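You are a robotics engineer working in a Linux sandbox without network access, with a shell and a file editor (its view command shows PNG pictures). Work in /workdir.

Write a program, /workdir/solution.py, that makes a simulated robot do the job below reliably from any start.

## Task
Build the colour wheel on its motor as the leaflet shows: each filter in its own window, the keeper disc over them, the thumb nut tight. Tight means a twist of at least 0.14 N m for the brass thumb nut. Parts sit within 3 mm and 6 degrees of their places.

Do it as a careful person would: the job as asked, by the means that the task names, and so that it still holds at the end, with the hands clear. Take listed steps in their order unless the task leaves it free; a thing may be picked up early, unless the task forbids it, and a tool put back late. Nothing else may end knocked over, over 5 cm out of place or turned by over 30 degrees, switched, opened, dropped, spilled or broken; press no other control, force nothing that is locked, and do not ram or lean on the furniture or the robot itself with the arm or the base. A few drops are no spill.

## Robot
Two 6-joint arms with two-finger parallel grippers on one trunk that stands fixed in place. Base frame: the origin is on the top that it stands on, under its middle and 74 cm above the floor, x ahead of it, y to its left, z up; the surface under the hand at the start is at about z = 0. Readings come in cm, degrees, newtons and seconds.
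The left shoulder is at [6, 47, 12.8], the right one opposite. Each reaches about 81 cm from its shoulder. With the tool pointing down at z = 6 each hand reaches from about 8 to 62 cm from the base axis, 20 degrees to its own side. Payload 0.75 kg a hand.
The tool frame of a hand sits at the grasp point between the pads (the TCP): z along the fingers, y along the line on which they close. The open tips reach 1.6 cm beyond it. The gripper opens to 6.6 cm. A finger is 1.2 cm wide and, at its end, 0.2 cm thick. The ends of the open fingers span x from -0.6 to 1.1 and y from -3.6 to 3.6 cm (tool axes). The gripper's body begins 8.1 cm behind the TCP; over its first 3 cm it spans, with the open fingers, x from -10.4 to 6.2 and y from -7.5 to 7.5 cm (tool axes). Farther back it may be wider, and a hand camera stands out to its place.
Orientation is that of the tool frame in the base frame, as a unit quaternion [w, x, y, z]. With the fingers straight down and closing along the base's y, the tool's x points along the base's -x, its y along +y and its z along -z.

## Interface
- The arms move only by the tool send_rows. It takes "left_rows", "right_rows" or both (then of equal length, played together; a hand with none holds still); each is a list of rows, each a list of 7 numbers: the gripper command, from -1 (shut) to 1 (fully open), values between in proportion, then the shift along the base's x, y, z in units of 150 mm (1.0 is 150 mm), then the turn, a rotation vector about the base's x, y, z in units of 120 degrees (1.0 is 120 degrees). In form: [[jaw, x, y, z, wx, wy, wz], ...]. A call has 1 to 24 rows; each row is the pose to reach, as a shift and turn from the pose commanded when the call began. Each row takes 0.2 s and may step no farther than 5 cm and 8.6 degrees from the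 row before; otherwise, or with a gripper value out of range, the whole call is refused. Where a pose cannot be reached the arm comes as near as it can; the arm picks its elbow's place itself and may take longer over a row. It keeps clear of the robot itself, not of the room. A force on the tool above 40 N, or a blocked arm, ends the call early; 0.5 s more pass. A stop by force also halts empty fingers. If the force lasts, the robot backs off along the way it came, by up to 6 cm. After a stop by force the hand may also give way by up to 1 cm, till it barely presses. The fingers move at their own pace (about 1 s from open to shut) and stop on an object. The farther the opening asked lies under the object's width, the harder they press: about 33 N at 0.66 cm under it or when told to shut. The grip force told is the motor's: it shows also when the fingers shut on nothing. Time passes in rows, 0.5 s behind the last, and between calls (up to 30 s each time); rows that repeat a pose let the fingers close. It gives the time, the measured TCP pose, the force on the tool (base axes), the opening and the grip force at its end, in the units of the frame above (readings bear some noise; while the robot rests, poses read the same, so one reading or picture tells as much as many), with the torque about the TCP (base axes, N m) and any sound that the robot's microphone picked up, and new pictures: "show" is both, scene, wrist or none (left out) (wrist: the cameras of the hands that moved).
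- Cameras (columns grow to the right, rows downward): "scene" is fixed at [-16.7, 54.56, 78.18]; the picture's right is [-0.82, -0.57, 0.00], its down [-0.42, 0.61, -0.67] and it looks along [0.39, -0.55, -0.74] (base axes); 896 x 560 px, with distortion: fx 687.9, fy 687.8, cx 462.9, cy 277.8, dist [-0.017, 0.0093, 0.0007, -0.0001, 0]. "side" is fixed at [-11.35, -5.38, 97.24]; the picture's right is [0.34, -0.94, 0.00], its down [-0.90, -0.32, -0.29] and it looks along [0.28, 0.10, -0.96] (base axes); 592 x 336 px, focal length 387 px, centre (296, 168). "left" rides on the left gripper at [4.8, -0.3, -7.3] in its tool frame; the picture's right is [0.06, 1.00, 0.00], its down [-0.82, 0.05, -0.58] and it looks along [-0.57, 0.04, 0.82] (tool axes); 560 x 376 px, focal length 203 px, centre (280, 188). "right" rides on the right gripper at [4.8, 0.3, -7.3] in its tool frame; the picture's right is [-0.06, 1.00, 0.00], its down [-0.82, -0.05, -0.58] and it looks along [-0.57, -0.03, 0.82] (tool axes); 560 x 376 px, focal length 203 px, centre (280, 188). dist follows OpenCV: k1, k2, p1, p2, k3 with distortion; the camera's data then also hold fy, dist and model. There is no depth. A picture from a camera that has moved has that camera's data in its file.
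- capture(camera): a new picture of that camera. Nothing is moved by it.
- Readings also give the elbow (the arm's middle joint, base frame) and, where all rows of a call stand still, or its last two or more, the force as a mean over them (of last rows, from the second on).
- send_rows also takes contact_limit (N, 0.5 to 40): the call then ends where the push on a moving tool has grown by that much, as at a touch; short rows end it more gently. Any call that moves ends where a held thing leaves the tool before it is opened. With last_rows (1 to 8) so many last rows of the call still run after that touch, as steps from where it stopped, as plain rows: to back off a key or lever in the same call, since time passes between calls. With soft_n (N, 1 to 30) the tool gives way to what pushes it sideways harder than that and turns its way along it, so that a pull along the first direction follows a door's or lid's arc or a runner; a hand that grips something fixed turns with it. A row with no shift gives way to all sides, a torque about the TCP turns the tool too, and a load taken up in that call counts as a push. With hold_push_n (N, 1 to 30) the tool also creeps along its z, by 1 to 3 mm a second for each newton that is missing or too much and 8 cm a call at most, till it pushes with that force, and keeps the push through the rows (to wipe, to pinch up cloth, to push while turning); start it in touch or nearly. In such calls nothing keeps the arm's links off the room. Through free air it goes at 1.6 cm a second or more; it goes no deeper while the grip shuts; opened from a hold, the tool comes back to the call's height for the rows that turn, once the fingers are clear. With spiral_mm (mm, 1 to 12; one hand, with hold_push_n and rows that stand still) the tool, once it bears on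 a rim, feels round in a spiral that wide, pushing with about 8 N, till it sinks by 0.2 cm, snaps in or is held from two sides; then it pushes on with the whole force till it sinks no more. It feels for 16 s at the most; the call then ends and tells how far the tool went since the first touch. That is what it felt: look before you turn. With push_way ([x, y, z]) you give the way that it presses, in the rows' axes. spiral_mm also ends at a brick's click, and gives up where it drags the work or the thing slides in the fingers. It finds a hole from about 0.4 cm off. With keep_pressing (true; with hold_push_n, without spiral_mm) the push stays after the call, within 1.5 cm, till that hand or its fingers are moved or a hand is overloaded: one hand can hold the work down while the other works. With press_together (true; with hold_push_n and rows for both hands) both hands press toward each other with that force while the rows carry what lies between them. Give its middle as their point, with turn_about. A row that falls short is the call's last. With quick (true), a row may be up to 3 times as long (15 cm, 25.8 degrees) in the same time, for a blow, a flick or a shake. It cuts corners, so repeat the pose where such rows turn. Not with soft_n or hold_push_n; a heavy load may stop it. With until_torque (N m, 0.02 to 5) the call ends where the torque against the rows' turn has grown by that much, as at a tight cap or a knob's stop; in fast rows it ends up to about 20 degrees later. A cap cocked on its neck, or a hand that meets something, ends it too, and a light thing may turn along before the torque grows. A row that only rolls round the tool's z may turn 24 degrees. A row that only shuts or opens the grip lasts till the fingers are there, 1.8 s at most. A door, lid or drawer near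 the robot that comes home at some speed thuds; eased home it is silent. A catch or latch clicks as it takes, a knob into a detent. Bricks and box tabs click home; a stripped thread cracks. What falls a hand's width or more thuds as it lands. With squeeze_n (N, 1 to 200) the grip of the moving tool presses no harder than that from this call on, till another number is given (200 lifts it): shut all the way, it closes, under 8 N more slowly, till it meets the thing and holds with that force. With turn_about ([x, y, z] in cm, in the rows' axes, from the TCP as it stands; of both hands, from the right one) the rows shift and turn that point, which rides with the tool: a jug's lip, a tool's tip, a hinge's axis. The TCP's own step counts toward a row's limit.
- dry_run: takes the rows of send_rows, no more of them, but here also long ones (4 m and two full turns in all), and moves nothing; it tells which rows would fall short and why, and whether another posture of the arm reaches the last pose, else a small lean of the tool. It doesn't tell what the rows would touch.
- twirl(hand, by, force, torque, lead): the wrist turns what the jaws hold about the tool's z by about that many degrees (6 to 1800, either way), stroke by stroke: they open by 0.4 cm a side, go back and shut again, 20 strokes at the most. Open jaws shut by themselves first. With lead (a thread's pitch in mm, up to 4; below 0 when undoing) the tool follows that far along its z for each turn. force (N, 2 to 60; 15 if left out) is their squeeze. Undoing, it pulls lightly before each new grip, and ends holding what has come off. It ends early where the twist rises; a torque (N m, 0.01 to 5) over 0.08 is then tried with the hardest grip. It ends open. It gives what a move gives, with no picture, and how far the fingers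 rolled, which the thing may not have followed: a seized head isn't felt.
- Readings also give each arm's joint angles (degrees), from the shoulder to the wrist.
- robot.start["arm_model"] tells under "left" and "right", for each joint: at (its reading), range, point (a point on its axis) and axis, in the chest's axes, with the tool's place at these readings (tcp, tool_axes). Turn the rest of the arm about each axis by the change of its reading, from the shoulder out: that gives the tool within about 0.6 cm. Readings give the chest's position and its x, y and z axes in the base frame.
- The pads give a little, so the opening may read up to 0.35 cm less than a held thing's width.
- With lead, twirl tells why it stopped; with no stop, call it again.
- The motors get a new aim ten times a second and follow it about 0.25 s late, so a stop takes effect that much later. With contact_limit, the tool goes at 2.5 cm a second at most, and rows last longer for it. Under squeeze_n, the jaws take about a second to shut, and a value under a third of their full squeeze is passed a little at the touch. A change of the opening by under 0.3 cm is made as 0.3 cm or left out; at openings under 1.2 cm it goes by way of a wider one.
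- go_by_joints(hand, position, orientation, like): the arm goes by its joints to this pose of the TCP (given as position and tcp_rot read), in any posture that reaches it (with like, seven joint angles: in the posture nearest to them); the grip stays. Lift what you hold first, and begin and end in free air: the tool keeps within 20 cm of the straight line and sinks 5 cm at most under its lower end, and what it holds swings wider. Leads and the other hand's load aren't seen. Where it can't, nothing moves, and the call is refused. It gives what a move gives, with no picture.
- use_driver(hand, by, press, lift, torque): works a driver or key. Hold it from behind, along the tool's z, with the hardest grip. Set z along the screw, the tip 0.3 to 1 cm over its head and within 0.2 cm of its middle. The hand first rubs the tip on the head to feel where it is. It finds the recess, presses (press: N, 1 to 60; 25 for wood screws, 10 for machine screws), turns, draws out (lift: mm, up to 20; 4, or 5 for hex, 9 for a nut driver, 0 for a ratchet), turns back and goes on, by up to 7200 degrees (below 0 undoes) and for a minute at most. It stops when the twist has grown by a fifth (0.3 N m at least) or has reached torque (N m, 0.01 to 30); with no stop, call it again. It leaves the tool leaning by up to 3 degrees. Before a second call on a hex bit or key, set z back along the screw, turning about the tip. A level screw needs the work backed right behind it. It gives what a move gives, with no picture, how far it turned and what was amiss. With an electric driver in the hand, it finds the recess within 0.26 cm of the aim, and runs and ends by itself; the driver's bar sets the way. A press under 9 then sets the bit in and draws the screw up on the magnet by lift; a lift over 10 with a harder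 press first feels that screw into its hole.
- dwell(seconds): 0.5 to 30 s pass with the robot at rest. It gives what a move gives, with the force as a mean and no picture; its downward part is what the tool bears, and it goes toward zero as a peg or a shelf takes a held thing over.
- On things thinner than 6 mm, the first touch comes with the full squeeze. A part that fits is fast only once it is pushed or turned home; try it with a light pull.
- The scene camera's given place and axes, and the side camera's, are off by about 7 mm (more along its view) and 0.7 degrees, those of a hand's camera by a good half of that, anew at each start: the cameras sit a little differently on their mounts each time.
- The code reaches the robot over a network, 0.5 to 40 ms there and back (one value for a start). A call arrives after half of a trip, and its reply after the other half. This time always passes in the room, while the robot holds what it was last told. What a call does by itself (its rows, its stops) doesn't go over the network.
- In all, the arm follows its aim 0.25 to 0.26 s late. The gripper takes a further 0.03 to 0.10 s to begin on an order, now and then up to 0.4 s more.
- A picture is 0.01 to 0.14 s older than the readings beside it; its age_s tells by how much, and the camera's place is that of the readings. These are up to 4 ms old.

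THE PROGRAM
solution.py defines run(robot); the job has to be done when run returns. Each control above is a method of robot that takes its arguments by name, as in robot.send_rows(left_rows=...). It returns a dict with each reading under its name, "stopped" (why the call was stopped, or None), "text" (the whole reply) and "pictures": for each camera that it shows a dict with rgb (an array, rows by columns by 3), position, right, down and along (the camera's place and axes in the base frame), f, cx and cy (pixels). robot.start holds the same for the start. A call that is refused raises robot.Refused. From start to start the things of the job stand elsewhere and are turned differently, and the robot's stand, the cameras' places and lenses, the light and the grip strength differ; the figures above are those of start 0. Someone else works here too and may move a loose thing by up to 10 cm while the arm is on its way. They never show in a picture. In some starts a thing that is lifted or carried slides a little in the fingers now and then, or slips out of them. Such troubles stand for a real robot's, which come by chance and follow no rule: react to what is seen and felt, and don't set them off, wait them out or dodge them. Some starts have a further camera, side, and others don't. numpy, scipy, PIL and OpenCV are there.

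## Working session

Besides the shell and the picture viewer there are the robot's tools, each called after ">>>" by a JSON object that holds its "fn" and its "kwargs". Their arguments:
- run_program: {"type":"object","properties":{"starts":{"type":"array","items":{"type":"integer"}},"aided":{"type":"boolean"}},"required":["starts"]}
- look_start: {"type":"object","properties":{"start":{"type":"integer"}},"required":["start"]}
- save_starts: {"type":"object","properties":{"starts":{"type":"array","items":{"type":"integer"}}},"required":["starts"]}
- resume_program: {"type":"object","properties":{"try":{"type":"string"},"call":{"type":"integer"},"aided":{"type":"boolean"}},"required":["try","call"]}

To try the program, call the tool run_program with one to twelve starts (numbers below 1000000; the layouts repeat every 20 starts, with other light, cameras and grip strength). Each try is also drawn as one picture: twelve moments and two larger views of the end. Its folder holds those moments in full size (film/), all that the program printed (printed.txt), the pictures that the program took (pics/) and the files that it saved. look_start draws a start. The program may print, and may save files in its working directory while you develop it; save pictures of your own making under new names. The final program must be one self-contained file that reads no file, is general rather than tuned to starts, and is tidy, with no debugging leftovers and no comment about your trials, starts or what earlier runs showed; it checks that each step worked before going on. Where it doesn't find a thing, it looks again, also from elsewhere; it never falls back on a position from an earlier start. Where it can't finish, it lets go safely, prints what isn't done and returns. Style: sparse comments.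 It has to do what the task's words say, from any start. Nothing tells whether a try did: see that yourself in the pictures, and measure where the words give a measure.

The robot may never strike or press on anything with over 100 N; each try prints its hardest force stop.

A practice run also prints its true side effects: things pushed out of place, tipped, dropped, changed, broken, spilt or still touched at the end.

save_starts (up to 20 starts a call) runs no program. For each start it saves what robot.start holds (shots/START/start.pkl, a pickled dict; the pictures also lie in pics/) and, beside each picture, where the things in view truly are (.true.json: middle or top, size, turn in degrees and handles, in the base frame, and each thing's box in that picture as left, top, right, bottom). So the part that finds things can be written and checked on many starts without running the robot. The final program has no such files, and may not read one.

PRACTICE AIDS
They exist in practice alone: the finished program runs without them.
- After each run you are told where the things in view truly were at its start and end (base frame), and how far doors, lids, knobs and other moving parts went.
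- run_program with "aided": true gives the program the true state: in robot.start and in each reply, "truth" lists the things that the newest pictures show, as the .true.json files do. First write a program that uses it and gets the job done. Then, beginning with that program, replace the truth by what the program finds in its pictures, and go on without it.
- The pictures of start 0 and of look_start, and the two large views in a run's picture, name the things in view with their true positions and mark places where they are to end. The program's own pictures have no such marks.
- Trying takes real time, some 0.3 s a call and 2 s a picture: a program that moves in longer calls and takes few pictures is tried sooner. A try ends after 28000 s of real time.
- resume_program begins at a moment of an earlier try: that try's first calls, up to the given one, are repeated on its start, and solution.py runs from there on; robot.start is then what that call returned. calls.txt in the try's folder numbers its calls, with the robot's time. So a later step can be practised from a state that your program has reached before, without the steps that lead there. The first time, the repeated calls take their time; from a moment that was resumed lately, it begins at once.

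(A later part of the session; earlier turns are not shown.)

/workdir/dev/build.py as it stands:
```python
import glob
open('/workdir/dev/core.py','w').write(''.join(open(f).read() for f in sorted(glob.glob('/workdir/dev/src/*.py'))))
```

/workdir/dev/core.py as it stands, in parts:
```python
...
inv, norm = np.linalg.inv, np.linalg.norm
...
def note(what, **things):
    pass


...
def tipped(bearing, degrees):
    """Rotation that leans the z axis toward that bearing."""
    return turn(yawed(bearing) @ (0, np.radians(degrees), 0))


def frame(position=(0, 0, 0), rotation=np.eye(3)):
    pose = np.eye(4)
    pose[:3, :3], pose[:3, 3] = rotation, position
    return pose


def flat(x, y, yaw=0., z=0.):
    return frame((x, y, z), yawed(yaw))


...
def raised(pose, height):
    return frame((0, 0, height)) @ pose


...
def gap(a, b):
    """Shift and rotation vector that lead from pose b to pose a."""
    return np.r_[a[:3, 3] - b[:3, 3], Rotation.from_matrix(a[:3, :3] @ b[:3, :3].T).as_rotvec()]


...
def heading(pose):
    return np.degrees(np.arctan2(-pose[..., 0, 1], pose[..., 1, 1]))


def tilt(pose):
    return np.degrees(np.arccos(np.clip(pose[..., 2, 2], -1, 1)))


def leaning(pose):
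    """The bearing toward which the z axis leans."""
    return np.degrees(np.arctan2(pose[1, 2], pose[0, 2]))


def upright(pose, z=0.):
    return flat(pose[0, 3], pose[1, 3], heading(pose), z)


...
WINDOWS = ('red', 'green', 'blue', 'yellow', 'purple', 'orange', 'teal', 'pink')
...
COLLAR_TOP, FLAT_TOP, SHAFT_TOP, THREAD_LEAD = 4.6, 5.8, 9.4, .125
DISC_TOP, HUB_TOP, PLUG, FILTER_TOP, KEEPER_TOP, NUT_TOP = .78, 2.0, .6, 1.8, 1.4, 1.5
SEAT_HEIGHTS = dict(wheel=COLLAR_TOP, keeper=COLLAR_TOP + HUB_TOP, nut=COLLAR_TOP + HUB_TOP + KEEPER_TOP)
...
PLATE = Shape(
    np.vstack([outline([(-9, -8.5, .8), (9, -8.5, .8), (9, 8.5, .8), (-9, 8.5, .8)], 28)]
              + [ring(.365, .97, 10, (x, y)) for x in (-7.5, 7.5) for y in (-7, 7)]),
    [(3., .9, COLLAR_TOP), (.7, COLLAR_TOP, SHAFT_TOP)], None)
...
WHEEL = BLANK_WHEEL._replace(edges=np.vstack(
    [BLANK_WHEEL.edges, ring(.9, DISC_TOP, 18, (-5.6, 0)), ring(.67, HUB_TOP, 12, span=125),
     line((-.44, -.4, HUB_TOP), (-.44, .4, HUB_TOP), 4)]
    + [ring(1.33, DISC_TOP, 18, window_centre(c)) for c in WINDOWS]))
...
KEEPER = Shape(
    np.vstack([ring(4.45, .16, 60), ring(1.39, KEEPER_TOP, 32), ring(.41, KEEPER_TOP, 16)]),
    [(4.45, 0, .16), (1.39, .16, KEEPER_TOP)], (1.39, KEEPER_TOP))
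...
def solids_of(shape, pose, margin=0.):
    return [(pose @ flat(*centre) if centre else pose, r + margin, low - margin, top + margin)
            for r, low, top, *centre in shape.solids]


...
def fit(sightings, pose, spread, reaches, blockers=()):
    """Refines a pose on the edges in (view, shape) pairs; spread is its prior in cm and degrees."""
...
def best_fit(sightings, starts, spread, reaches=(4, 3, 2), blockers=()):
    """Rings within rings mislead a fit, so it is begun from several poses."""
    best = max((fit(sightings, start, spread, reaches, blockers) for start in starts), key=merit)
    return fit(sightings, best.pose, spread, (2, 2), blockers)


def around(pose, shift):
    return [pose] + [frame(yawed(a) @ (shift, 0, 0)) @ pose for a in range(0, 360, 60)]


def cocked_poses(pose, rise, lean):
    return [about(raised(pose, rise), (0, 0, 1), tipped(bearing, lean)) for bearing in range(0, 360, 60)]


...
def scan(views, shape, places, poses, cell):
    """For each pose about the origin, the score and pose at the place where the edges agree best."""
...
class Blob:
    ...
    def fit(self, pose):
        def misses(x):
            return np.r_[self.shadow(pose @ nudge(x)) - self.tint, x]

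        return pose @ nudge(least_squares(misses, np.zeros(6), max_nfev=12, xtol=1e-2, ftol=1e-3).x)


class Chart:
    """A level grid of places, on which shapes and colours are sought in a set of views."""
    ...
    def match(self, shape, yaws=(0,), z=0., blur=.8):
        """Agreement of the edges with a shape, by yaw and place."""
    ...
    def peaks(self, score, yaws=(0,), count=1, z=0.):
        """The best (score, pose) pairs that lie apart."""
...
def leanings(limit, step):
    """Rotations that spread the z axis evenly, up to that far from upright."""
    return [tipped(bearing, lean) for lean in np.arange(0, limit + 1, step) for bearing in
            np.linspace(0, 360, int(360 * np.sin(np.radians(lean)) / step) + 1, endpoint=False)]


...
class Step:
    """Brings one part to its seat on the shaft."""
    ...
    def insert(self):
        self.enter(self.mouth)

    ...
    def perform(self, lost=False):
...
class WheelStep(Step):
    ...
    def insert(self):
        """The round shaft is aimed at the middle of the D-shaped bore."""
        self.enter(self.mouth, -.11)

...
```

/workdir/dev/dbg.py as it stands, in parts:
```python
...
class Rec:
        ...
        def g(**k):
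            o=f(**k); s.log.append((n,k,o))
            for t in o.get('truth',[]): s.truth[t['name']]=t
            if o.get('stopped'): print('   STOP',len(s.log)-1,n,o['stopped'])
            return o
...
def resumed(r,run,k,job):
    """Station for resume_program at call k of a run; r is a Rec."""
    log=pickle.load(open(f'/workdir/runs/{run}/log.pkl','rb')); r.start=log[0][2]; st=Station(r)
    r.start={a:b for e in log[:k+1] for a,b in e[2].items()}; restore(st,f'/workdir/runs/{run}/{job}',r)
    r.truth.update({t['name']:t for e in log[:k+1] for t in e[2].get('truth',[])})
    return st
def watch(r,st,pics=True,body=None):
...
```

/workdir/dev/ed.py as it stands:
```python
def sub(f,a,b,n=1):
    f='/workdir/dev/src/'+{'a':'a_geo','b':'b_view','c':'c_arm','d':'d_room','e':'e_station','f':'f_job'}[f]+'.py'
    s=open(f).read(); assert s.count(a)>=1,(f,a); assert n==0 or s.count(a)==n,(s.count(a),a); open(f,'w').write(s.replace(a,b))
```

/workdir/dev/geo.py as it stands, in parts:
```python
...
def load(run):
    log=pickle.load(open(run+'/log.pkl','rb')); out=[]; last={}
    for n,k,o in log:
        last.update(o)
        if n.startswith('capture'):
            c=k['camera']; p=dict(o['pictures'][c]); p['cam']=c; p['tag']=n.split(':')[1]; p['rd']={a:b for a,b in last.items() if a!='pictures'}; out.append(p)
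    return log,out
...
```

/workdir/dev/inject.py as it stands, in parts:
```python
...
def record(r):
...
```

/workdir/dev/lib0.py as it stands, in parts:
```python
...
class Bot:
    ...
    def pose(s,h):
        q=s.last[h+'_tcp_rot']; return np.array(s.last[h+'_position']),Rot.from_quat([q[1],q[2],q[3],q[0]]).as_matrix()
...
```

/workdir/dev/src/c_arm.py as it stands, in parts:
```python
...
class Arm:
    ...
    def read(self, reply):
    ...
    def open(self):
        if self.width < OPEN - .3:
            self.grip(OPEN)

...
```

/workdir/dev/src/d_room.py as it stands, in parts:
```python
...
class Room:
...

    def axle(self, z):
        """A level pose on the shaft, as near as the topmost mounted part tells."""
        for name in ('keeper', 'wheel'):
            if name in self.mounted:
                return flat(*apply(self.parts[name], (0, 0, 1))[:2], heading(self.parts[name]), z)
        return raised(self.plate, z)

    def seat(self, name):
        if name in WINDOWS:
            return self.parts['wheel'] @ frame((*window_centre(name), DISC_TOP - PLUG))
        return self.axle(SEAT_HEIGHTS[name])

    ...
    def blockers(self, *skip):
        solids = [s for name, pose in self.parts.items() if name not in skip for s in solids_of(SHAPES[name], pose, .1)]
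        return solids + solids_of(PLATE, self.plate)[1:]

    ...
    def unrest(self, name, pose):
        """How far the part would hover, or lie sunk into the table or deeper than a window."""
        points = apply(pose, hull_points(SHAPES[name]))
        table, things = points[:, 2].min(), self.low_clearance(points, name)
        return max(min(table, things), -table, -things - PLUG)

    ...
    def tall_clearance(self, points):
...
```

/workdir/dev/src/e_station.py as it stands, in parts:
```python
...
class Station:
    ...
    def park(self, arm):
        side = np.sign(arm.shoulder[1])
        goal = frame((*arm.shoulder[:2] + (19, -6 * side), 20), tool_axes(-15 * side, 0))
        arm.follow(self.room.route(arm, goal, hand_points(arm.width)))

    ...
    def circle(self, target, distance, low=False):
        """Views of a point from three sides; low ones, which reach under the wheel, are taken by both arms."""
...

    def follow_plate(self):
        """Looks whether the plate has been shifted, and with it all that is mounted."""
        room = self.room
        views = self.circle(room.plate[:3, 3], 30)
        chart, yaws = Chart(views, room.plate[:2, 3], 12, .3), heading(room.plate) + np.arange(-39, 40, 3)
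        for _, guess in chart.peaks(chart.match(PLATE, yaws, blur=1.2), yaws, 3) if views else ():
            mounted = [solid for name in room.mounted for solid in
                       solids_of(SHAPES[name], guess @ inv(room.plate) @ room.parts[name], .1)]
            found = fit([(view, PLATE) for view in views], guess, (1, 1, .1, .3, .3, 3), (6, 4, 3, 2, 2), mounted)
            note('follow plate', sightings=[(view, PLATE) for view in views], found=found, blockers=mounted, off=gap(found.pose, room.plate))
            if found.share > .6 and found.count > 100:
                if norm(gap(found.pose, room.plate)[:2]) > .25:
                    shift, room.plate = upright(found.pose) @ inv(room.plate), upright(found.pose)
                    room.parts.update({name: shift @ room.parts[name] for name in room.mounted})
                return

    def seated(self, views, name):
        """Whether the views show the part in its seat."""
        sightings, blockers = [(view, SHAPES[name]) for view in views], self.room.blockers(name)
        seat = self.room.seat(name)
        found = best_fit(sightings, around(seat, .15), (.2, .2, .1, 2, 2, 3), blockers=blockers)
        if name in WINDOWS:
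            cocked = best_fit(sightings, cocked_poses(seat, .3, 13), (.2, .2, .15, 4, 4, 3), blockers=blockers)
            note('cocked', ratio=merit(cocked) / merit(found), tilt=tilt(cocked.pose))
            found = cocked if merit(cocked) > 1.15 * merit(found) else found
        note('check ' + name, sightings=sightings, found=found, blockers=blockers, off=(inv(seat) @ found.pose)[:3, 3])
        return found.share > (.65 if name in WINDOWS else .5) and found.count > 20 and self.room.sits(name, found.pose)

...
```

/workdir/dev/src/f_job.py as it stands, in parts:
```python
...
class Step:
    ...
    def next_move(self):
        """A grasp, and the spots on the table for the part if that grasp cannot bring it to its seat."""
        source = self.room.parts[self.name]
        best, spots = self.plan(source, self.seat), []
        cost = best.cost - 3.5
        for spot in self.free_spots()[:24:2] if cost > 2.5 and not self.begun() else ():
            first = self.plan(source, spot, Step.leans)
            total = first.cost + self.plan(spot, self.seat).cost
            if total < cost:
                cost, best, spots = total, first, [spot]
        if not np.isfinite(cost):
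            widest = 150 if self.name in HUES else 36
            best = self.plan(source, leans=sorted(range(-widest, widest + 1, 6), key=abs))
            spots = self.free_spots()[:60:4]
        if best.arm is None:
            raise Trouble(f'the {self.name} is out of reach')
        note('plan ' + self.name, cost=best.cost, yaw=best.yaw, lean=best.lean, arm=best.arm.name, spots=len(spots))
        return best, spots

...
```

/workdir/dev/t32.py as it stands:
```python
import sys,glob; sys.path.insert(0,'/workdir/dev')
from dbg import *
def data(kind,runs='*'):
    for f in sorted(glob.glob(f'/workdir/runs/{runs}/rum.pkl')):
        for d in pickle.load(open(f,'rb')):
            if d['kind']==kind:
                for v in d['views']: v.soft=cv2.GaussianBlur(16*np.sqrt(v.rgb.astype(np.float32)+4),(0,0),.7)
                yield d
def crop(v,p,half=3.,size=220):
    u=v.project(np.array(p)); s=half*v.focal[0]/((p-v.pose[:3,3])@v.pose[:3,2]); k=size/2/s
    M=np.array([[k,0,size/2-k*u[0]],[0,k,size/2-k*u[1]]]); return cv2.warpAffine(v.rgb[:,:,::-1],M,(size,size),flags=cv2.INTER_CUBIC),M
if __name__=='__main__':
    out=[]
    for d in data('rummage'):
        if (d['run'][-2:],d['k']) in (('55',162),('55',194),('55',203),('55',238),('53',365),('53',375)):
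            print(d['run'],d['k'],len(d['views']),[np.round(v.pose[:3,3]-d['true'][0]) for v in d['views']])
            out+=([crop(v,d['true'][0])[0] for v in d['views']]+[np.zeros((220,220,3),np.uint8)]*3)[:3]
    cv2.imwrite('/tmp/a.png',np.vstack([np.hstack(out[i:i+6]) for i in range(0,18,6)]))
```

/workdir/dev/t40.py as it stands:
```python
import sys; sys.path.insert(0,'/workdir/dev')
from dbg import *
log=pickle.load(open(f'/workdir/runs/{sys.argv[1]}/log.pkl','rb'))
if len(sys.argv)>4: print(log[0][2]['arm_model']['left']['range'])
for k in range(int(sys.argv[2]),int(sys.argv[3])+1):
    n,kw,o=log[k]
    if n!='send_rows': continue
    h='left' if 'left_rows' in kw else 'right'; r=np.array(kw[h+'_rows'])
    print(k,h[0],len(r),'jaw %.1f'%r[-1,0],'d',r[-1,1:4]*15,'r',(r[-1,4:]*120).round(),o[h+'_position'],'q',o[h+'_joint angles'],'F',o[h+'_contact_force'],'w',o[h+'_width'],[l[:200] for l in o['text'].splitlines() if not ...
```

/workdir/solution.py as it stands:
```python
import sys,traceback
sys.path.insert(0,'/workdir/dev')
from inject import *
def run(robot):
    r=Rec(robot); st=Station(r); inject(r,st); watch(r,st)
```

```bash
cd /workdir/dev; cat > /tmp/e1.py <<'E'
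import sys,re; sys.path.insert(0,'/workdir/dev')
from ed import sub
s=open('/workdir/dev/src/e_station.py').read()
a=s.index('    def follow_plate'); b=s.index('    def seated')
s=s[:a]+'''    def follow_plate(self):
        """Looks whether the plate has been shifted, and with it all that is mounted."""
        room, views = self.room, self.circle(self.room.plate[:3, 3], 30)
        chart, yaws = Chart(views, room.plate[:2, 3], 12, .3), heading(room.plate) + np.arange(-39, 40, 3)
        for _, guess in chart.peaks(chart.match(PLATE, yaws, blur=1.2), yaws, 3) if views else ():
            wheel = solids_of(WHEEL, raised(guess, COLLAR_TOP), .3) if 'wheel' in room.mounted else []
            found = fit([(view, PLATE) for view in views], guess, (1, 1, .1, .3, .3, 3), (6, 4, 3, 2, 2), wheel)
            note('follow plate', sightings=[(view, PLATE) for view in views], found=found, blockers=wheel, off=gap(found.pose, room.plate))
            if found.share > .6 and found.count > 100:
                return room.shift_plate(upright(found.pose))

'''+s[b:]
open('/workdir/dev/src/e_station.py','w').write(s)
sub('d','''    def axle(self, z):''','''    def shift_plate(self, plate):
        if norm(gap(plate, self.plate) * (1, 1, 0, 0, 0, 9)) > .3:
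            self.plate = plate
            self.parts.update({name: raised(plate, SEAT_HEIGHTS[name]) for name in self.mounted - set(WINDOWS)})
            self.parts.update({name: self.seat(name) for name in self.mounted & set(WINDOWS)})

    def axle(self, z):''')
E
python /tmp/e1.py && python build.py; cat > wrap_r.py <<'E'
import sys,traceback
sys.path.insert(0,'/workdir/dev')
from inject import *
def run(robot):
    r=Rec(robot); st=resumed(r,'033_start124',657,'job657.pkl'); record(r)
    def body():
        s=Step(st,'keeper'); s.arm=st.arms[0]; s.perform(True)
        for a in st.arms: st.park(a)
    watch(r,st,body=body)
E
cp wrap_r.py ../solution.py; sed -n '655,660p' ../runs/033_start124/calls.txt
```

```text
655 1173.7 s capture
656 1176.1 s send_rows
657 1177.6 s send_rows
658 1177.6 s capture
659 1179.1 s send_rows
660 1180.8 s send_rows
```

>>> {"fn": "resume_program", "kwargs": {"try": "033_start124", "call": 657, "aided": true}}

```text
start 124: the program ran to its end; ended at 1304 s after 46 calls; force stops 0; side effects: none; picture: runs/034_start124/film.png
truly, at the start (base frame, cm): filter wheel middle [23.3, 26.3, 1.0], turned -82.0 degrees; red filter middle [42.9, -13.1, 0.9], turned 91.0 degrees; green filter middle [20.8, -21.9, 0.9], turned -135.0 degrees; blue filter middle [26.5, -9.4, 0.9], turned 9.0 degrees; yellow filter middle [3.6, -11.3, 0.9], turned -176.0 degrees; purple filter middle [31.5, -10.1, 0.9], turned 0.0 degrees; orange filter middle [30.9, -24.6, 0.9], turned -68.0 degrees; teal filter middle [4.6, -27.3, 0.9], turned 158.0 degrees; pink filter middle [28.2, -16.9, 0.9], turned 127.0 degrees; keeper disc middle [39.7, 12.6, 0.7], turned 133.0 degrees; brass thumb nut middle [47.1, -18.0, 0.8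], turned 17.0 degrees; motor plate middle [21.0, 5.0, 4.7], turned -90.0 degrees; colour wheel leaflet middle [58.2, 9.0, 13.3], turned -90.0 degrees
truly, at the end (base frame, cm): filter wheel middle [21.0, 5.0, 5.6], turned -89.0 degrees; red filter middle [16.8, 1.4, 5.6], turned 58.0 degrees; green filter middle [20.1, -0.5, 5.6], turned -155.0 degrees; blue filter middle [23.8, 0.2, 5.6], turned 8.0 degrees; yellow filter middle [26.2, 3.2, 5.6], turned -140.0 degrees; purple filter middle [26.3, 7.1, 5.6], turned 56.0 degrees; orange filter middle [23.7, 9.9, 5.6], turned -82.0 degrees; teal filter middle [19.9, 10.5, 5.6], turned 123.0 degrees; pink filter middle [16.6, 8.5, 5.6], turned 110.0 degrees; keeper disc middle [21.0, 5.0, 7.3], turned 75.0 degrees; brass thumb nut middle [47.1, -18.0, 0.8], turned 17.0 degrees; motor plate middle [21.0, 5.0, 4.7], turned -90.0 degrees
calls 47 cpu 64
```

```bash
cd /workdir; cut -c1-200 runs/034_start124/notes.txt | head -8; cd dev; cat > wrap_r.py <<'E'
import sys,traceback
sys.path.insert(0,'/workdir/dev')
from inject import *
def run(robot):
    r=Rec(robot); st=resumed(r,'033_start125',677,'job677.pkl'); record(r)
    def body():
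        s=Step(st,'keeper'); s.arm=st.arms[0]; s.perform(True)
        for a in st.arms: st.park(a)
    watch(r,st,body=body)
E
cp wrap_r.py ../solution.py; sed -i 's/widest = 150 if self.name in HUES else 36/widest = 150 if self.name in HUES else 42/' src/f_job.py; python build.py
```

```text
[9] follow plate: share 0.76 n 209 at [20.55  4.68  0.01] yaw -0.4 tilt 0.1 off=[ 0.    0.    0.01  0.   -0.    0.  ]
[16] rummage keeper: share 0.71 n 204 at [31.43  8.84  1.31] yaw 0.0 tilt 8.3  TRUE [31.48  8.8   1.3 ] yaw -131 tilt 7
[23] sight wheel: share 0.71 n 368 at [20.45  4.72  5.56] yaw 0.3 tilt 0.4  TRUE [20.55  4.68  5.6 ] yaw 1 tilt 0
[23] rummage keeper: share 0.70 n 420 at [31.41  8.84  1.33] yaw 0.7 tilt 7.5  TRUE [31.48  8.8   1.3 ] yaw -131 tilt 7
[23] plan keeper: cost=0.8 yaw=352.5 lean=0.0 arm=left spots=0.0
[25] locate keeper: share 0.86 n 89 at [31.38  8.82  1.34] yaw 0.6 tilt 6.4  TRUE [31.48  8.8   1.3 ] yaw -131 tilt 7
[27] locate keeper: share 0.81 n 74 at [31.38  8.84  1.34] yaw 0.6 tilt 6.8  TRUE [31.48  8.8   1.3 ] yaw -131 tilt 7
[29] grasp: miss=[-0.06 -0.01  0.11 -0.09  0.21 -0.23]
```

>>> {"fn": "resume_program", "kwargs": {"try": "033_start125", "call": 677, "aided": true}}

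```text
start 125: the program ran to its end; ended at 1731 s after 158 calls; force stops 0; side effects: none; picture: runs/035_start125/film.png
truly, at the start (base frame, cm): filter wheel middle [27.8, 32.4, 1.0], turned 140.0 degrees; red filter middle [15.2, -33.6, 0.9], turned -45.0 degrees; green filter middle [23.4, -20.1, 0.9], turned 11.0 degrees; blue filter middle [31.3, -15.0, 0.9], turned 135.0 degrees; yellow filter middle [1.0, -21.6, 0.9], turned -121.0 degrees; purple filter middle [12.3, -22.9, 0.9], turned 101.0 degrees; orange filter middle [33.9, 17.8, 0.9], turned -126.0 degrees; teal filter middle [23.7, -15.0, 0.9], turned -87.0 degrees; pink filter middle [28.6, -25.2, 0.9], turned -173.0 degrees; keeper disc middle [36.8, 6.5, 0.7], turned 73.0 degrees; brass thumb nut middle [38.9, -18.8, 0.8], turned 6.0 degrees; motor plate middle [21.0, 5.0, 4.7], turned -90.0 degrees; colour wheel leaflet middle [54.0, 12.3, 13.3], turned -90.0 degrees
truly, at the end (base frame, cm): filter wheel middle [21.0, 5.0, 5.6], turned -88.0 degrees; red filter middle [16.8, 1.3, 5.6], turned -98.0 degrees; green filter middle [20.2, -0.5, 5.6], turned -22.0 degrees; blue filter middle [23.9, 0.3, 5.6], turned -44.0 degrees; yellow filter middle [26.3, 3.2, 5.6], turned 170.0 degrees; purple filter middle [26.1, 7.0, 5.6], turned 147.0 degrees; orange filter middle [23.7, 9.9, 5.6], turned -104.0 degrees; teal filter middle [19.9, 10.5, 5.6], turned -73.0 degrees; pink filter middle [16.6, 8.5, 5.6], turned -106.0 degrees; keeper disc middle [29.7, 5.9, 4.2], turned 73.0 degrees; brass thumb nut middle [38.9, -18.8, 0.8], turned 6.0 degrees; motor plate middle [21.0, 5.0, 4.7], turned -90.0 degrees; colour wheel leaflet middle [54.0, 12.3, 13.3], turned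 -90.0 degrees
keeper: the keeper is not to be seen
   at 61 true [29.49  6.85  4.2 ] tilt 67
keeper: the keeper is not to be seen
   at 109 true [29.49  6.85  4.2 ] tilt 67
keeper: the keeper is not to be seen
   at 157 true [29.49  6.85  4.2 ] tilt 67
TROUBLE the keeper could not be mounted
calls 159 cpu 258
```

```bash
cd /workdir; cut -c1-170 runs/035_start125/notes.txt | head -14; ls runs/035_start125/*rummage* | head -8; cat dev/mont.py
```

```text
[8] follow plate: share 0.83 n 221 at [20.78  5.91 -0.04] yaw 0.4 tilt 0.1 off=[-0.02  0.   -0.04 -0.    0.    0.  ]
[15] sight wheel: share 0.76 n 175 at [20.65  5.93  5.5 ] yaw 2.0 tilt 0.3  TRUE [20.79  5.9   5.6 ] yaw 2 tilt 0
[15] rummage keeper: share 0.34 n 106 at [46.21  5.91  9.52] yaw 26.1 tilt 74.5  TRUE [29.49  6.85  4.2 ] yaw 163 tilt 67
[22] rummage keeper: share 0.48 n 222 at [44.27  0.56  1.34] yaw -0.1 tilt 63.8  TRUE [29.49  6.85  4.2 ] yaw 163 tilt 67
[35] seek keeper: scores=[0.14 0.13 0.12] at=[22.6 18.9] yaw=0.0 TRUE [29.49  6.85  4.2 ] yaw 163 tilt 67
[48] seek keeper: scores=[0.13 0.13 0.12] at=[-10.   46.9] yaw=0.0 TRUE [29.49  6.85  4.2 ] yaw 163 tilt 67
[54] sight wheel: share 0.86 n 565 at [20.79  5.92  5.54] yaw 1.8 tilt 0.3  TRUE [20.79  5.9   5.6 ] yaw 2 tilt 0
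[54] rummage keeper: share 0.37 n 93 at [23.29 10.56  7.91] yaw 21.9 tilt 59.1  TRUE [29.49  6.85  4.2 ] yaw 163 tilt 67
[61] sight wheel: share 0.83 n 1047 at [20.77  5.91  5.56] yaw 1.8 tilt 0.4  TRUE [20.79  5.9   5.6 ] yaw 2 tilt 0
[61] rummage keeper: share 0.40 n 133 at [27.61  4.74  5.25] yaw -9.8 tilt 73.8  TRUE [29.49  6.85  4.2 ] yaw 163 tilt 67
[61] trouble keeper:  TRUE [29.49  6.85  4.2 ] yaw 163 tilt 67
[70] follow plate: share 0.90 n 234 at [20.76  5.9  -0.01] yaw 0.3 tilt 0.2 off=[-0.03 -0.01 -0.01 -0.    0.    0.  ]
[83] seek keeper: scores=[0.16 0.13 0.12] at=[22.7 18.9] yaw=0.0 TRUE [29.49  6.85  4.2 ] yaw 163 tilt 67
[96] seek keeper: scores=[0.13 0.13 0.13] at=[-10.1  46.8] yaw=0.0 TRUE [29.49  6.85  4.2 ] yaw 163 tilt 67
runs/035_start125/f015_3a_rummage_keeper.jpg
runs/035_start125/f015_3b_rummage_keeper.jpg
runs/035_start125/f015_3c_rummage_keeper.jpg
runs/035_start125/f022_4a_rummage_keeper.jpg
runs/035_start125/f022_4b_rummage_keeper.jpg
runs/035_start125/f022_4c_rummage_keeper.jpg
runs/035_start125/f022_4d_rummage_keeper.jpg
runs/035_start125/f022_4e_rummage_keeper.jpg
import sys,cv2,numpy as np,os
# usage: mont.py out cols scale files...
out,cols,sc=sys.argv[1],int(sys.argv[2]),float(sys.argv[3])
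ims=[]
for f in sys.argv[4:]:
    im=cv2.imread(f); im=cv2.resize(im,(int(560*sc),int(376*sc)),interpolation=cv2.INTER_CUBIC if sc>1 else cv2.INTER_AREA)
    cv2.putText(im,os.path.basename(f)[:-4],(4,14),0,0.5,(0,255,255),1); ims.append(im)
while len(ims)%cols: ims.append(ims[0]*0)
cv2.imwrite(out,np.vstack([np.hstack(ims[i:i+cols]) for i in range(0,len(ims),cols)]))
```

```bash
cd /workdir; python dev/mont.py dev/a.png 3 0.8 runs/035_start125/f015_3[abc]_rum*.jpg runs/035_start125/f061_*[def]_rum*.jpg; ls runs/035_start125/rum; cat dev/t33.py
```

```text
r0015.pkl
r0022.pkl
r0054.pkl
r0061.pkl
r0102.pkl
r0109.pkl
r0150.pkl
r0157.pkl
import sys; sys.path.insert(0,'/workdir/dev')
from t32 import *
class R: start=pickle.load(open('/workdir/shots/0/start.pkl','rb'))
st=Station(R()); last={}
def nt(what,found=None,**k): last.update(k,found=found)
core.note=nt; seen={}
for d in data('rummage',sys.argv[1] if len(sys.argv)>1 else '*'):
    name,st.room,views=d['name'],d['room'],d['views']
    key=d['run'],name,d['true'][1],norm(d['centre'][:2]-d['true'][0][:2])<12; seen[key]=seen.get(key,0)+1
    if seen[key]>12: continue
    t=time.process_time(); last.clear()
    sure,f=(st.rummage_small if name in HUES else st.rummage_disc)(views,name,d['centre'])
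    print(d['run'],d['k'],name,len(views),'near' if key[3] else 'far ','SURE' if sure else 'no  ','iou %.2f unrest %.2f'%(last.get('overlap',0),last.get('unrest',0)),f'sh {f.share:.2f} n {f.count} tilt {tilt(f.pose):.0f}/{d["true"][1]} err',apply(f.pose,(0,0,MID.get(name,.9)))-d['true'][0],'%.1fs'%(time.process_time()-t))
```

View /workdir/dev/a.png

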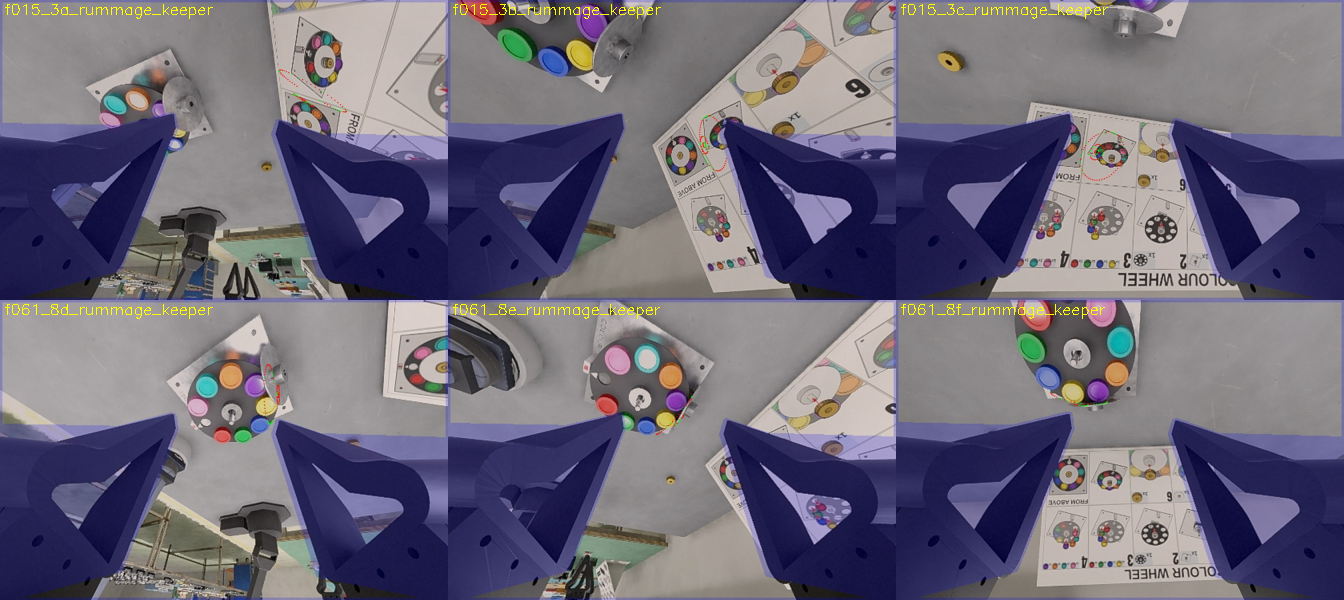

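```bash
cd /workdir/dev; cat t32.py | head -20; cat > t42.py <<'E'
from t32 import *
for d in data('rummage','035*'):
    if d['k']>61: break
    name,room,views=d['name'],d['room'],d['views']; bl=room.blockers(name)
    true=frame(d['true'][0],tipped(6,67))@frame((0,0,-.3))
    f=best_fit([(v,KEEPER) for v in views],around(true,.3)+cocked_poses(true,0,6),(.6,.6,.6,12,12,5),(6,4,3,2,2),bl)
    print(d['k'],len(views),d['centre'],'true fit',f.share.round(2),f.count,f.pose[:3,3],tilt(f.pose).round(),leaning(f.pose).round(),'unrest',room.unrest(name,f.pose).round(2))
    t=time.process_time()
    places=np.reshape([Chart([],d['centre'],12,.5).places(z) for z in np.arange(.8,11)],(-1,3))
    places=places[room.tall_clearance(places[:,None])>2]
    poses=[frame(rotation=r)@frame((0,0,-.8)) for r in leanings(72,12)]
    G=sorted(scan(views,KEEPER,places,poses,.5),key=lambda g:-g[0])
    print('  ',[(round(s,2),round(tilt(p)),round(norm(p[:3,3]-f.pose[:3,3]),1)) for s,p in G[:12]],time.process_time()-t)
    print('   near',[(i,round(s,2),round(tilt(p))) for i,(s,p) in enumerate(G) if norm(p[:3,3]-f.pose[:3,3])<1][:5], 'own',scan(views,KEEPER,f.pose[None,:3,3],[frame(rotation=f.pose[:3,:3])],.5)[0][0])
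E
python t42.py
```

```text
import sys,glob; sys.path.insert(0,'/workdir/dev')
from dbg import *
def data(kind,runs='*'):
    for f in sorted(glob.glob(f'/workdir/runs/{runs}/rum.pkl')):
        for d in pickle.load(open(f,'rb')):
            if d['kind']==kind:
                for v in d['views']: v.soft=cv2.GaussianBlur(16*np.sqrt(v.rgb.astype(np.float32)+4),(0,0),.7)
                yield d
def crop(v,p,half=3.,size=220):
    u=v.project(np.array(p)); s=half*v.focal[0]/((p-v.pose[:3,3])@v.pose[:3,2]); k=size/2/s
    M=np.array([[k,0,size/2-k*u[0]],[0,k,size/2-k*u[1]]]); return cv2.warpAffine(v.rgb[:,:,::-1],M,(size,size),flags=cv2.INTER_CUBIC),M
if __name__=='__main__':
    out=[]
    for d in data('rummage'):
        if (d['run'][-2:],d['k']) in (('55',162),('55',194),('55',203),('55',238),('53',365),('53',375)):
            print(d['run'],d['k'],len(d['views']),[np.round(v.pose[:3,3]-d['true'][0]) for v in d['views']])
            out+=([crop(v,d['true'][0])[0] for v in d['views']]+[np.zeros((220,220,3),np.uint8)]*3)[:3]
    cv2.imwrite('/tmp/a.png',np.vstack([np.hstack(out[i:i+6]) for i in range(0,18,6)]))
```

```bash
cd /workdir/dev; python - <<'E'
s=open('t32.py').read()
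s=s.replace("""    for f in sorted(glob.glob(f'/workdir/runs/{runs}/rum.pkl')):
        for d in pickle.load(open(f,'rb')):
""","""    for f in sorted(glob.glob(f'/workdir/runs/{runs}/rum.pkl')+glob.glob(f'/workdir/runs/{runs}/rum/*.pkl')):
        D=pickle.load(open(f,'rb'))
        for d in D if isinstance(D,list) else [D]:
""")
open('t32.py','w').write(s)
E
python t42.py
```

```text
15 3 [36.53  7.51  1.  ] true fit 0.75 229 [28.77  6.9   4.  ] 68.0 4.0 unrest 0.11
   [(np.float64(0.35), 72, np.float64(15.0)), (np.float64(0.34), 72, np.float64(14.9)), (np.float64(0.29), 72, np.float64(15.0)), (np.float64(0.28), 60, np.float64(14.7)), (np.float64(0.28), 72, np.float64(18.6)), (np.float64(0.26), 72, np.float64(18.2)), (np.float64(0.25), 72, np.float64(18.7)), (np.float64(0.25), 72, np.float64(13.7)), (np.float64(0.25), 60, np.float64(15.3)), (np.float64(0.25), 60, np.float64(13.9)), (np.float64(0.24), 60, np.float64(18.6)), (np.float64(0.24), 72, np.float64(17.8))] 31.556610255
   near [] own 0.3270968461614841
22 6 [46.14  5.85  9.55] true fit 0.74 301 [28.74  6.88  3.93] 66.0 4.0 unrest 0.11
   [(np.float64(0.32), 60, np.float64(14.9)), (np.float64(0.31), 72, np.float64(14.8)), (np.float64(0.27), 60, np.float64(19.9)), (np.float64(0.27), 60, np.float64(15.1)), (np.float64(0.26), 72, np.float64(14.9)), (np.float64(0.26), 72, np.float64(14.6)), (np.float64(0.26), 48, np.float64(19.7)), (np.float64(0.26), 60, np.float64(20.0)), (np.float64(0.26), 60, np.float64(14.3)), (np.float64(0.25), 72, np.float64(19.0)), (np.float64(0.25), 36, np.float64(19.7)), (np.float64(0.25), 48, np.float64(19.8))] 17.374038212000002
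   near [] own 0.22315569519362774
54 3 [20.79  5.9   5.  ] true fit 0.65 161 [28.9   6.85  3.9 ] 65.0 5.0 unrest 0.12
   [(np.float64(0.42), 72, np.float64(11.9)), (np.float64(0.38), 72, np.float64(9.7)), (np.float64(0.37), 72, np.float64(8.8)), (np.float64(0.33), 72, np.float64(10.9)), (np.float64(0.32), 72, np.float64(4.5)), (np.float64(0.31), 72, np.float64(4.7)), (np.float64(0.3), 72, np.float64(4.8)), (np.float64(0.3), 48, np.float64(12.8)), (np.float64(0.3), 60, np.float64(6.1)), (np.float64(0.3), 60, np.float64(7.8)), (np.float64(0.3), 24, np.float64(9.8)), (np.float64(0.3), 72, np.float64(7.9))] 37.01629914699999
   near [] own 0.34888787868157767
61 6 [23.33 10.63  7.96] true fit 0.63 313 [28.86  6.84  3.9 ] 65.0 5.0 unrest 0.13
   [(np.float64(0.31), 72, np.float64(7.1)), (np.float64(0.31), 72, np.float64(2.8)), (np.float64(0.3), 24, np.float64(9.8)), (np.float64(0.3), 36, np.float64(9.7)), (np.float64(0.3), 24, np.float64(6.7)), (np.float64(0.3), 24, np.float64(9.7)), (np.float64(0.3), 72, np.float64(9.5)), (np.float64(0.3), 72, np.float64(5.4)), (np.float64(0.3), 36, np.float64(7.0)), (np.float64(0.3), 72, np.float64(9.3)), (np.float64(0.29), 12, np.float64(6.7)), (np.float64(0.29), 36, np.float64(10.0))] 79.47364600499999
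   near [] own 0.33029709153672004
```

```bash
cd /workdir/dev; cat > /tmp/e1.py <<'E'
import sys,re; sys.path.insert(0,'/workdir/dev')
from ed import sub
sub('e','''        poses = [frame(rotation=r) @ frame((0, 0, -.8)) for r in leanings(36 if name == 'wheel' else 72, 12)]
        guesses = scan(views, shape, places, poses, .5)
''','''        places = places[self.room.tall_clearance(places[:, None]) > 2]
        guesses = scan(views, shape, places, [frame(rotation=r) @ frame((0, 0, -.8)) for r in leanings(36, 12)], .5)
''')
sub('f','else 42','else 36')
E
python /tmp/e1.py && python build.py; cat > t43.py <<'E'
from t32 import *
# leaning candidates: rim on the ground, face against the wheel's rim
for d in data('rummage','035*'):
    if d['k']>61: break
    name,room,views=d['name'],d['room'],d['views']; bl=room.blockers(name); t=time.process_time()
    C=[]
    for b in range(0,360,6):
        for lean in range(42,82,6):
            for z in (0,.8):
                foot=7.55+(5.4-z)/np.tan(np.radians(lean))
                C.append(room.plate@flat(0,0,b)@frame((foot,0,z),tipped(0,lean))@frame((-4.45,0,0)))
    S=[(v,KEEPER) for v in views]
    F=sorted((fit(S,c,(.6,.6,.6,12,12,5),(4,),bl) for c in C),key=merit)[-8:]
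    f=best_fit(S,[x.pose for x in F],(.6,.6,.6,12,12,5),(6,4,3,2,2),bl)
    print(d['k'],f.share.round(2),f.count,f.pose[:3,3],tilt(f.pose).round(),time.process_time()-t)
E
python t43.py
```

```text
15 0.74 228 [28.74  6.88  3.96] 66.0 4.670943495
22 0.74 301 [28.74  6.88  3.93] 66.0 8.892519437
54 0.45 88 [28.64  6.89  3.66] 68.0 4.886767204
61 0.62 310 [28.86  6.84  3.9 ] 65.0 9.862416239000002
```

```bash
cd /workdir/dev; cat > /tmp/e1.py <<'E'
import sys,re; sys.path.insert(0,'/workdir/dev')
from ed import sub
sub('e','''        found = best_fit([(view, shape) for view in views], starts, (.6, .6, .6, 12, 12, 5), (6, 4, 3, 2, 2), blockers)
''','''        sightings, spread = [(view, shape) for view in views], (.6, .6, .6, 12, 12, 5)
        if name == 'keeper':
            propped = [fit(sightings, pose, spread, (4,), blockers) for pose in self.room.propped_keepers()]
            starts += [found.pose for found in sorted(propped, key=merit)[-6:]]
        found = best_fit(sightings, starts, spread, (6, 4, 3, 2, 2), blockers)
''')
sub('d','''    def unrest(self''','''    def propped_keepers(self):
        """Poses in which the keeper stands on its rim and leans against the wheel's."""
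        rim, top, radius = WHEEL.solids[0][0], COLLAR_TOP + DISC_TOP, KEEPER.solids[0][0]
        return [self.plate @ flat(0, 0, bearing) @ frame((rim + (top - z) / np.tan(np.radians(lean)), 0, z), tipped(0, lean))
                @ flat(-radius, 0) for bearing in range(0, 360, 6) for lean in range(42, 82, 6) for z in (0, .8)]

    def unrest(self''')
sub('d','''        return [self.plate @ flat(0, 0, bearing) @ frame((rim + (top - z) / np.tan(np.radians(lean)), 0, z), tipped(0, lean))
                @ flat(-radius, 0) for bearing in range(0, 360, 6) for lean in range(42, 82, 6) for z in (0, .8)]
''','''        feet = [frame((rim + (top - z) / np.tan(np.radians(lean)), 0, z), tipped(0, lean))
                for lean in range(42, 82, 6) for z in (0, .8)]
        return [self.plate @ flat(0, 0, yaw) @ foot @ flat(-radius, 0) for yaw in range(0, 360, 6) for foot in feet]
''')
E
python /tmp/e1.py && python build.py
```

```text
(no output)
```

>>> {"fn": "resume_program", "kwargs": {"try": "033_start125", "call": 677, "aided": true}}

```text
start 125: the program ran to its end; ended at 1451 s after 79 calls; force stops 0; side effects: none; picture: runs/036_start125/film.png
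truly, at the start (base frame, cm): filter wheel middle [27.8, 32.4, 1.0], turned 140.0 degrees; red filter middle [15.2, -33.6, 0.9], turned -45.0 degrees; green filter middle [23.4, -20.1, 0.9], turned 11.0 degrees; blue filter middle [31.3, -15.0, 0.9], turned 135.0 degrees; yellow filter middle [1.0, -21.6, 0.9], turned -121.0 degrees; purple filter middle [12.3, -22.9, 0.9], turned 101.0 degrees; orange filter middle [33.9, 17.8, 0.9], turned -126.0 degrees; teal filter middle [23.7, -15.0, 0.9], turned -87.0 degrees; pink filter middle [28.6, -25.2, 0.9], turned -173.0 degrees; keeper disc middle [36.8, 6.5, 0.7], turned 73.0 degrees; brass thumb nut middle [38.9, -18.8, 0.8], turned 6.0 degrees; motor plate middle [21.0, 5.0, 4.7], turned -90.0 degrees; colour wheel leaflet middle [54.0, 12.3, 13.3], turned -90.0 degrees
truly, at the end (base frame, cm): filter wheel middle [21.0, 5.0, 5.6], turned -88.0 degrees; red filter middle [16.8, 1.3, 5.6], turned -98.0 degrees; green filter middle [20.2, -0.5, 5.6], turned -22.0 degrees; blue filter middle [23.9, 0.3, 5.6], turned -44.0 degrees; yellow filter middle [26.3, 3.2, 5.6], turned 170.0 degrees; purple filter middle [26.1, 7.0, 5.6], turned 148.0 degrees; orange filter middle [23.7, 9.9, 5.6], turned -104.0 degrees; teal filter middle [19.9, 10.5, 5.6], turned -72.0 degrees; pink filter middle [16.6, 8.5, 5.6], turned -106.0 degrees; keeper disc middle [21.0, 5.0, 7.3], turned 160.0 degrees; brass thumb nut middle [38.9, -18.8, 0.8], turned 6.0 degrees; motor plate middle [21.0, 5.0, 4.7], turned -90.0 degrees; colour wheel leaflet middle [54.0, 12.3, 13.3], turned -90.0 degrees
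keeper: the left arm falls short of its aim
   at 24 true [29.49  6.85  4.2 ] tilt 67
keeper: the left arm falls short of its aim
   at 29 true [29.49  6.85  4.2 ] tilt 67
calls 80 cpu 71
```

```bash
cd /workdir; cut -c1-170 runs/036_start125/notes.txt | grep -v "sight wheel" | head -22; python dev/t40.py 036_start125 22 31
```

```text
[8] follow plate: share 0.86 n 228 at [20.79  5.91 -0.03] yaw 0.4 tilt 0.0 off=[-0.    0.01 -0.03 -0.   -0.    0.  ]
[15] rummage keeper: share 0.73 n 225 at [29.37  6.92  4.24] yaw 4.7 tilt 65.8  TRUE [29.49  6.85  4.2 ] yaw 163 tilt 67
[22] rummage keeper: share 0.68 n 421 at [29.39  6.93  4.23] yaw 4.7 tilt 65.7  TRUE [29.49  6.85  4.2 ] yaw 163 tilt 67
[22] plan keeper: cost=2.69 yaw=180.0 lean=-12.0 arm=left spots=0.0
[24] trouble keeper:  TRUE [29.49  6.85  4.2 ] yaw 163 tilt 67
[29] trouble keeper:  TRUE [29.49  6.85  4.2 ] yaw 163 tilt 67
[37] follow plate: share 0.92 n 249 at [20.78  5.91 -0.03] yaw 0.3 tilt 0.0 off=[-0.01  0.01 -0.03 -0.    0.    0.  ]
[44] rummage keeper: share 0.72 n 186 at [29.41  6.91  4.25] yaw 5.2 tilt 65.8  TRUE [29.49  6.85  4.2 ] yaw 163 tilt 67
[51] rummage keeper: share 0.70 n 398 at [29.41  6.91  4.24] yaw 5.0 tilt 65.7  TRUE [29.49  6.85  4.2 ] yaw 163 tilt 67
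[51] plan keeper: cost=2.79 yaw=180.0 lean=-12.0 arm=left spots=0.0
[54] locate keeper: share 0.88 n 95 at [29.5   6.8   4.29] yaw 4.9 tilt 67.1  TRUE [29.49  6.85  4.2 ] yaw 163 tilt 67
[56] locate keeper: share 0.90 n 81 at [29.46  6.86  4.26] yaw 5.2 tilt 67.6  TRUE [29.49  6.85  4.2 ] yaw 163 tilt 67
[58] grasp: miss=[ 0.    0.13  0.04 -0.09  0.28  0.1 ]
[63] held keeper: share 0.69 n 61 at [32.49  7.4   7.3 ] yaw 5.8 tilt 67.2 change=[-0.06  0.01  0.01 -0.37  0.44 -0.08] width=2.69 TRUE [32.49  7.47  7.3 ] yaw 162 tilt 6
[66] held keeper: share 0.83 n 73 at [20.65  5.95 11.72] yaw 116.5 tilt 0.6 change=[-0.03  0.01 -0.01 -0.11  0.02 -0.02] width=2.69 TRUE [20.59  6.   11.6 ] yaw -110 tilt
[71] above: miss=[ 0.   -0.06  0.17] turn=[-0.31 -0.22 -0.05]
[72] below: miss=[ 0.01  0.03 -0.67]
[73] pressed: miss=[-0.01  0.02  0.03]
[77] check keeper: share 0.89 n 68 at [20.8   5.97  7.35] yaw 1.8 tilt 1.1 off=[0.   0.03 0.05] TRUE [20.79  5.9   7.3 ] yaw -110 tilt 0
23 l 20 jaw 1.0 d [ 5.   -0.21 -7.16] r [ -23.  -22. -102.] [31.45, 5.35, 12.39] q [46.3, 13.9, 0.0, 101.3, 44.4, 48.1, -83.7] F [-6.8, 6.1, -1.0] w 6.59 []
24 l 14 jaw 1.0 d [ 2.91  0.91 -5.32] r [ -6.  11. -74.] [34.76, 5.85, 6.89] q [42.0, 68.2, 0.0, 20.8, 43.8, 124.7, -120.3] F [-11.0, 8.6, -1.3] w 6.59 []
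26 l 7 jaw 1.0 d [ 3.52 -1.2   9.92] r [-10. -16.   8.] [35.97, 3.59, 16.19] q [41.4, 61.7, 0.0, 12.4, 48.2, 121.4, -110.1] F [3.2, -1.2, -3.5] w 6.59 []
27 l 13 jaw 1.0 d [-11.33   5.71   7.72] r [ 19. -29.  38.] [24.88, 9.24, 24.65] q [59.5, 6.4, 0.0, 79.3, 8.4, 85.8, -74.9] F [5.2, -9.9, 2.5] w 6.59 []
29 l 15 jaw 1.0 d [-5.61  0.11 -1.28] r [-8.  3. 62.] [19.04, 9.58, 23.55] q [74.6, -4.4, 0.0, 95.8, -8.0, 71.4, 4.1] F [2.4, -9.3, 4.5] w 6.59 []
31 l 15 jaw 1.0 d [ 7.37 -0.08 -1.1 ] r [ 14.  -1. -61.] [26.23, 9.69, 22.77] q [59.6, 9.2, 0.0, 78.7, 4.2, 87.0, -73.4] F [-5.5, 8.2, -4.9] w 6.59 []
```

```bash
cd /workdir/dev; cat > t44.py <<'E'
from dbg import *
for k in (22,24,29,51):
    d=pickle.load(open(f'/workdir/runs/036_start125/job{k}.pkl','rb')); a=d['arms'][0]
    print(k,'q',np.degrees(a['q']),'droop',np.degrees(a['droop']),'slack',np.degrees(a['slack']))
log=pickle.load(open('/workdir/runs/036_start125/log.pkl','rb'))
for k in (24,26,27,29):
    r=np.array(log[k][1]['left_rows']); print(k,log[k][2]['time_s']-log[k-1][2].get('time_s',0),[l for l in log[k][2]['text'].splitlines() if not l.startswith(('left_','right','chest','time'))]); print((np.c_[r[:,1:4]*15,r[:,4:]*120])[[0,1,2,-3,-2,-1]].round(1).tolist())
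E
python t44.py
```

```text
22 q [ 68.69  18.05  72.71 -12.3   85.48  69.09] droop [0.   0.   0.   1.44 1.32 0.01] slack [-0.18 -0.27  0.53  0.28 -0.26 -0.2 ]
24 q [  41.97   68.21   20.8    43.82  124.66 -120.28] droop [ 0.    0.    0.   -2.26  1.1   2.12] slack [-0.    1.36  0.39  2.26 -1.1  -2.12]
29 q [74.6  -4.39 95.8  -8.   71.39  4.07] droop [ 0.    0.    0.   -6.08 -0.31 -2.4 ] slack [-0.    0.7   0.48  6.08  0.31  2.4 ]
51 q [ 68.52  17.88  72.51 -11.8   85.57  68.6 ] droop [ 0.    0.    0.    1.11  0.52 -0.2 ] slack [-0.18 -0.05  0.53  0.28 -0.26 -0.2 ]
24 3.400000000000091 ["left joints allow a turn about the tool's z of: [50.0, -290.0]"]
[[0.5, 0.6, -1.0, 1.3, -1.0, -4.8], [0.7, 0.6, -1.4, 0.2, -0.6, -10.1], [0.9, 0.7, -1.8, -0.9, -0.0, -15.6], [2.9, 0.9, -5.3, -6.3, 11.2, -74.0], [2.9, 0.9, -5.3, -6.3, 11.3, -74.3], [2.9, 0.9, -5.3, -6.3, 11.3, -74.3]]
26 1328.7 ['left hand out of reach, approached as far as the arm can: row 3 (row 3: the arm is stretched; short by 1.1 cm and 1.0 degrees)', "left joints allow a turn about the tool's z of: [70.0, -280.0]"]
[[0.8, -1.1, 3.6, -2.8, -3.6, 3.9], [1.3, -1.9, 7.4, -5.8, -6.7, 7.7], [1.4, -2.5, 11.3, -9.0, -9.4, 11.4], [3.1, -1.5, 10.0, -10.0, -15.2, 8.3], [3.5, -1.2, 9.9, -10.0, -15.6, 8.5], [3.5, -1.2, 9.9, -10.0, -15.6, 8.5]]
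27 3.2000000000000455 ["left joints allow a turn about the tool's z of: [100.0, -250.0]"]
[[-0.3, 0.0, 0.9, -0.3, -0.1, -0.3], [-1.4, 1.1, 1.8, 1.0, -4.9, 3.5], [-2.4, 1.8, 2.4, 2.5, -8.2, 8.5], [-11.3, 5.7, 7.7, 19.1, -28.6, 38.4], [-11.3, 5.7, 7.7, 19.1, -28.6, 38.4], [-11.3, 5.7, 7.7, 19.1, -28.6, 38.4]]
29 1335.6 ["left joints allow a turn about the tool's z of: [180.0, -170.0]"]
[[0.2, 0.0, 0.9, -1.3, -1.0, 0.0], [-0.4, 0.2, 0.9, -1.9, -1.2, 5.3], [-0.9, 0.2, 0.7, -2.4, -1.1, 10.5], [-5.6, 0.1, -1.3, -8.3, 2.6, 62.1], [-5.6, 0.1, -1.3, -8.3, 2.6, 62.1], [-5.6, 0.1, -1.3, -8.3, 2.6, 62.1]]
```

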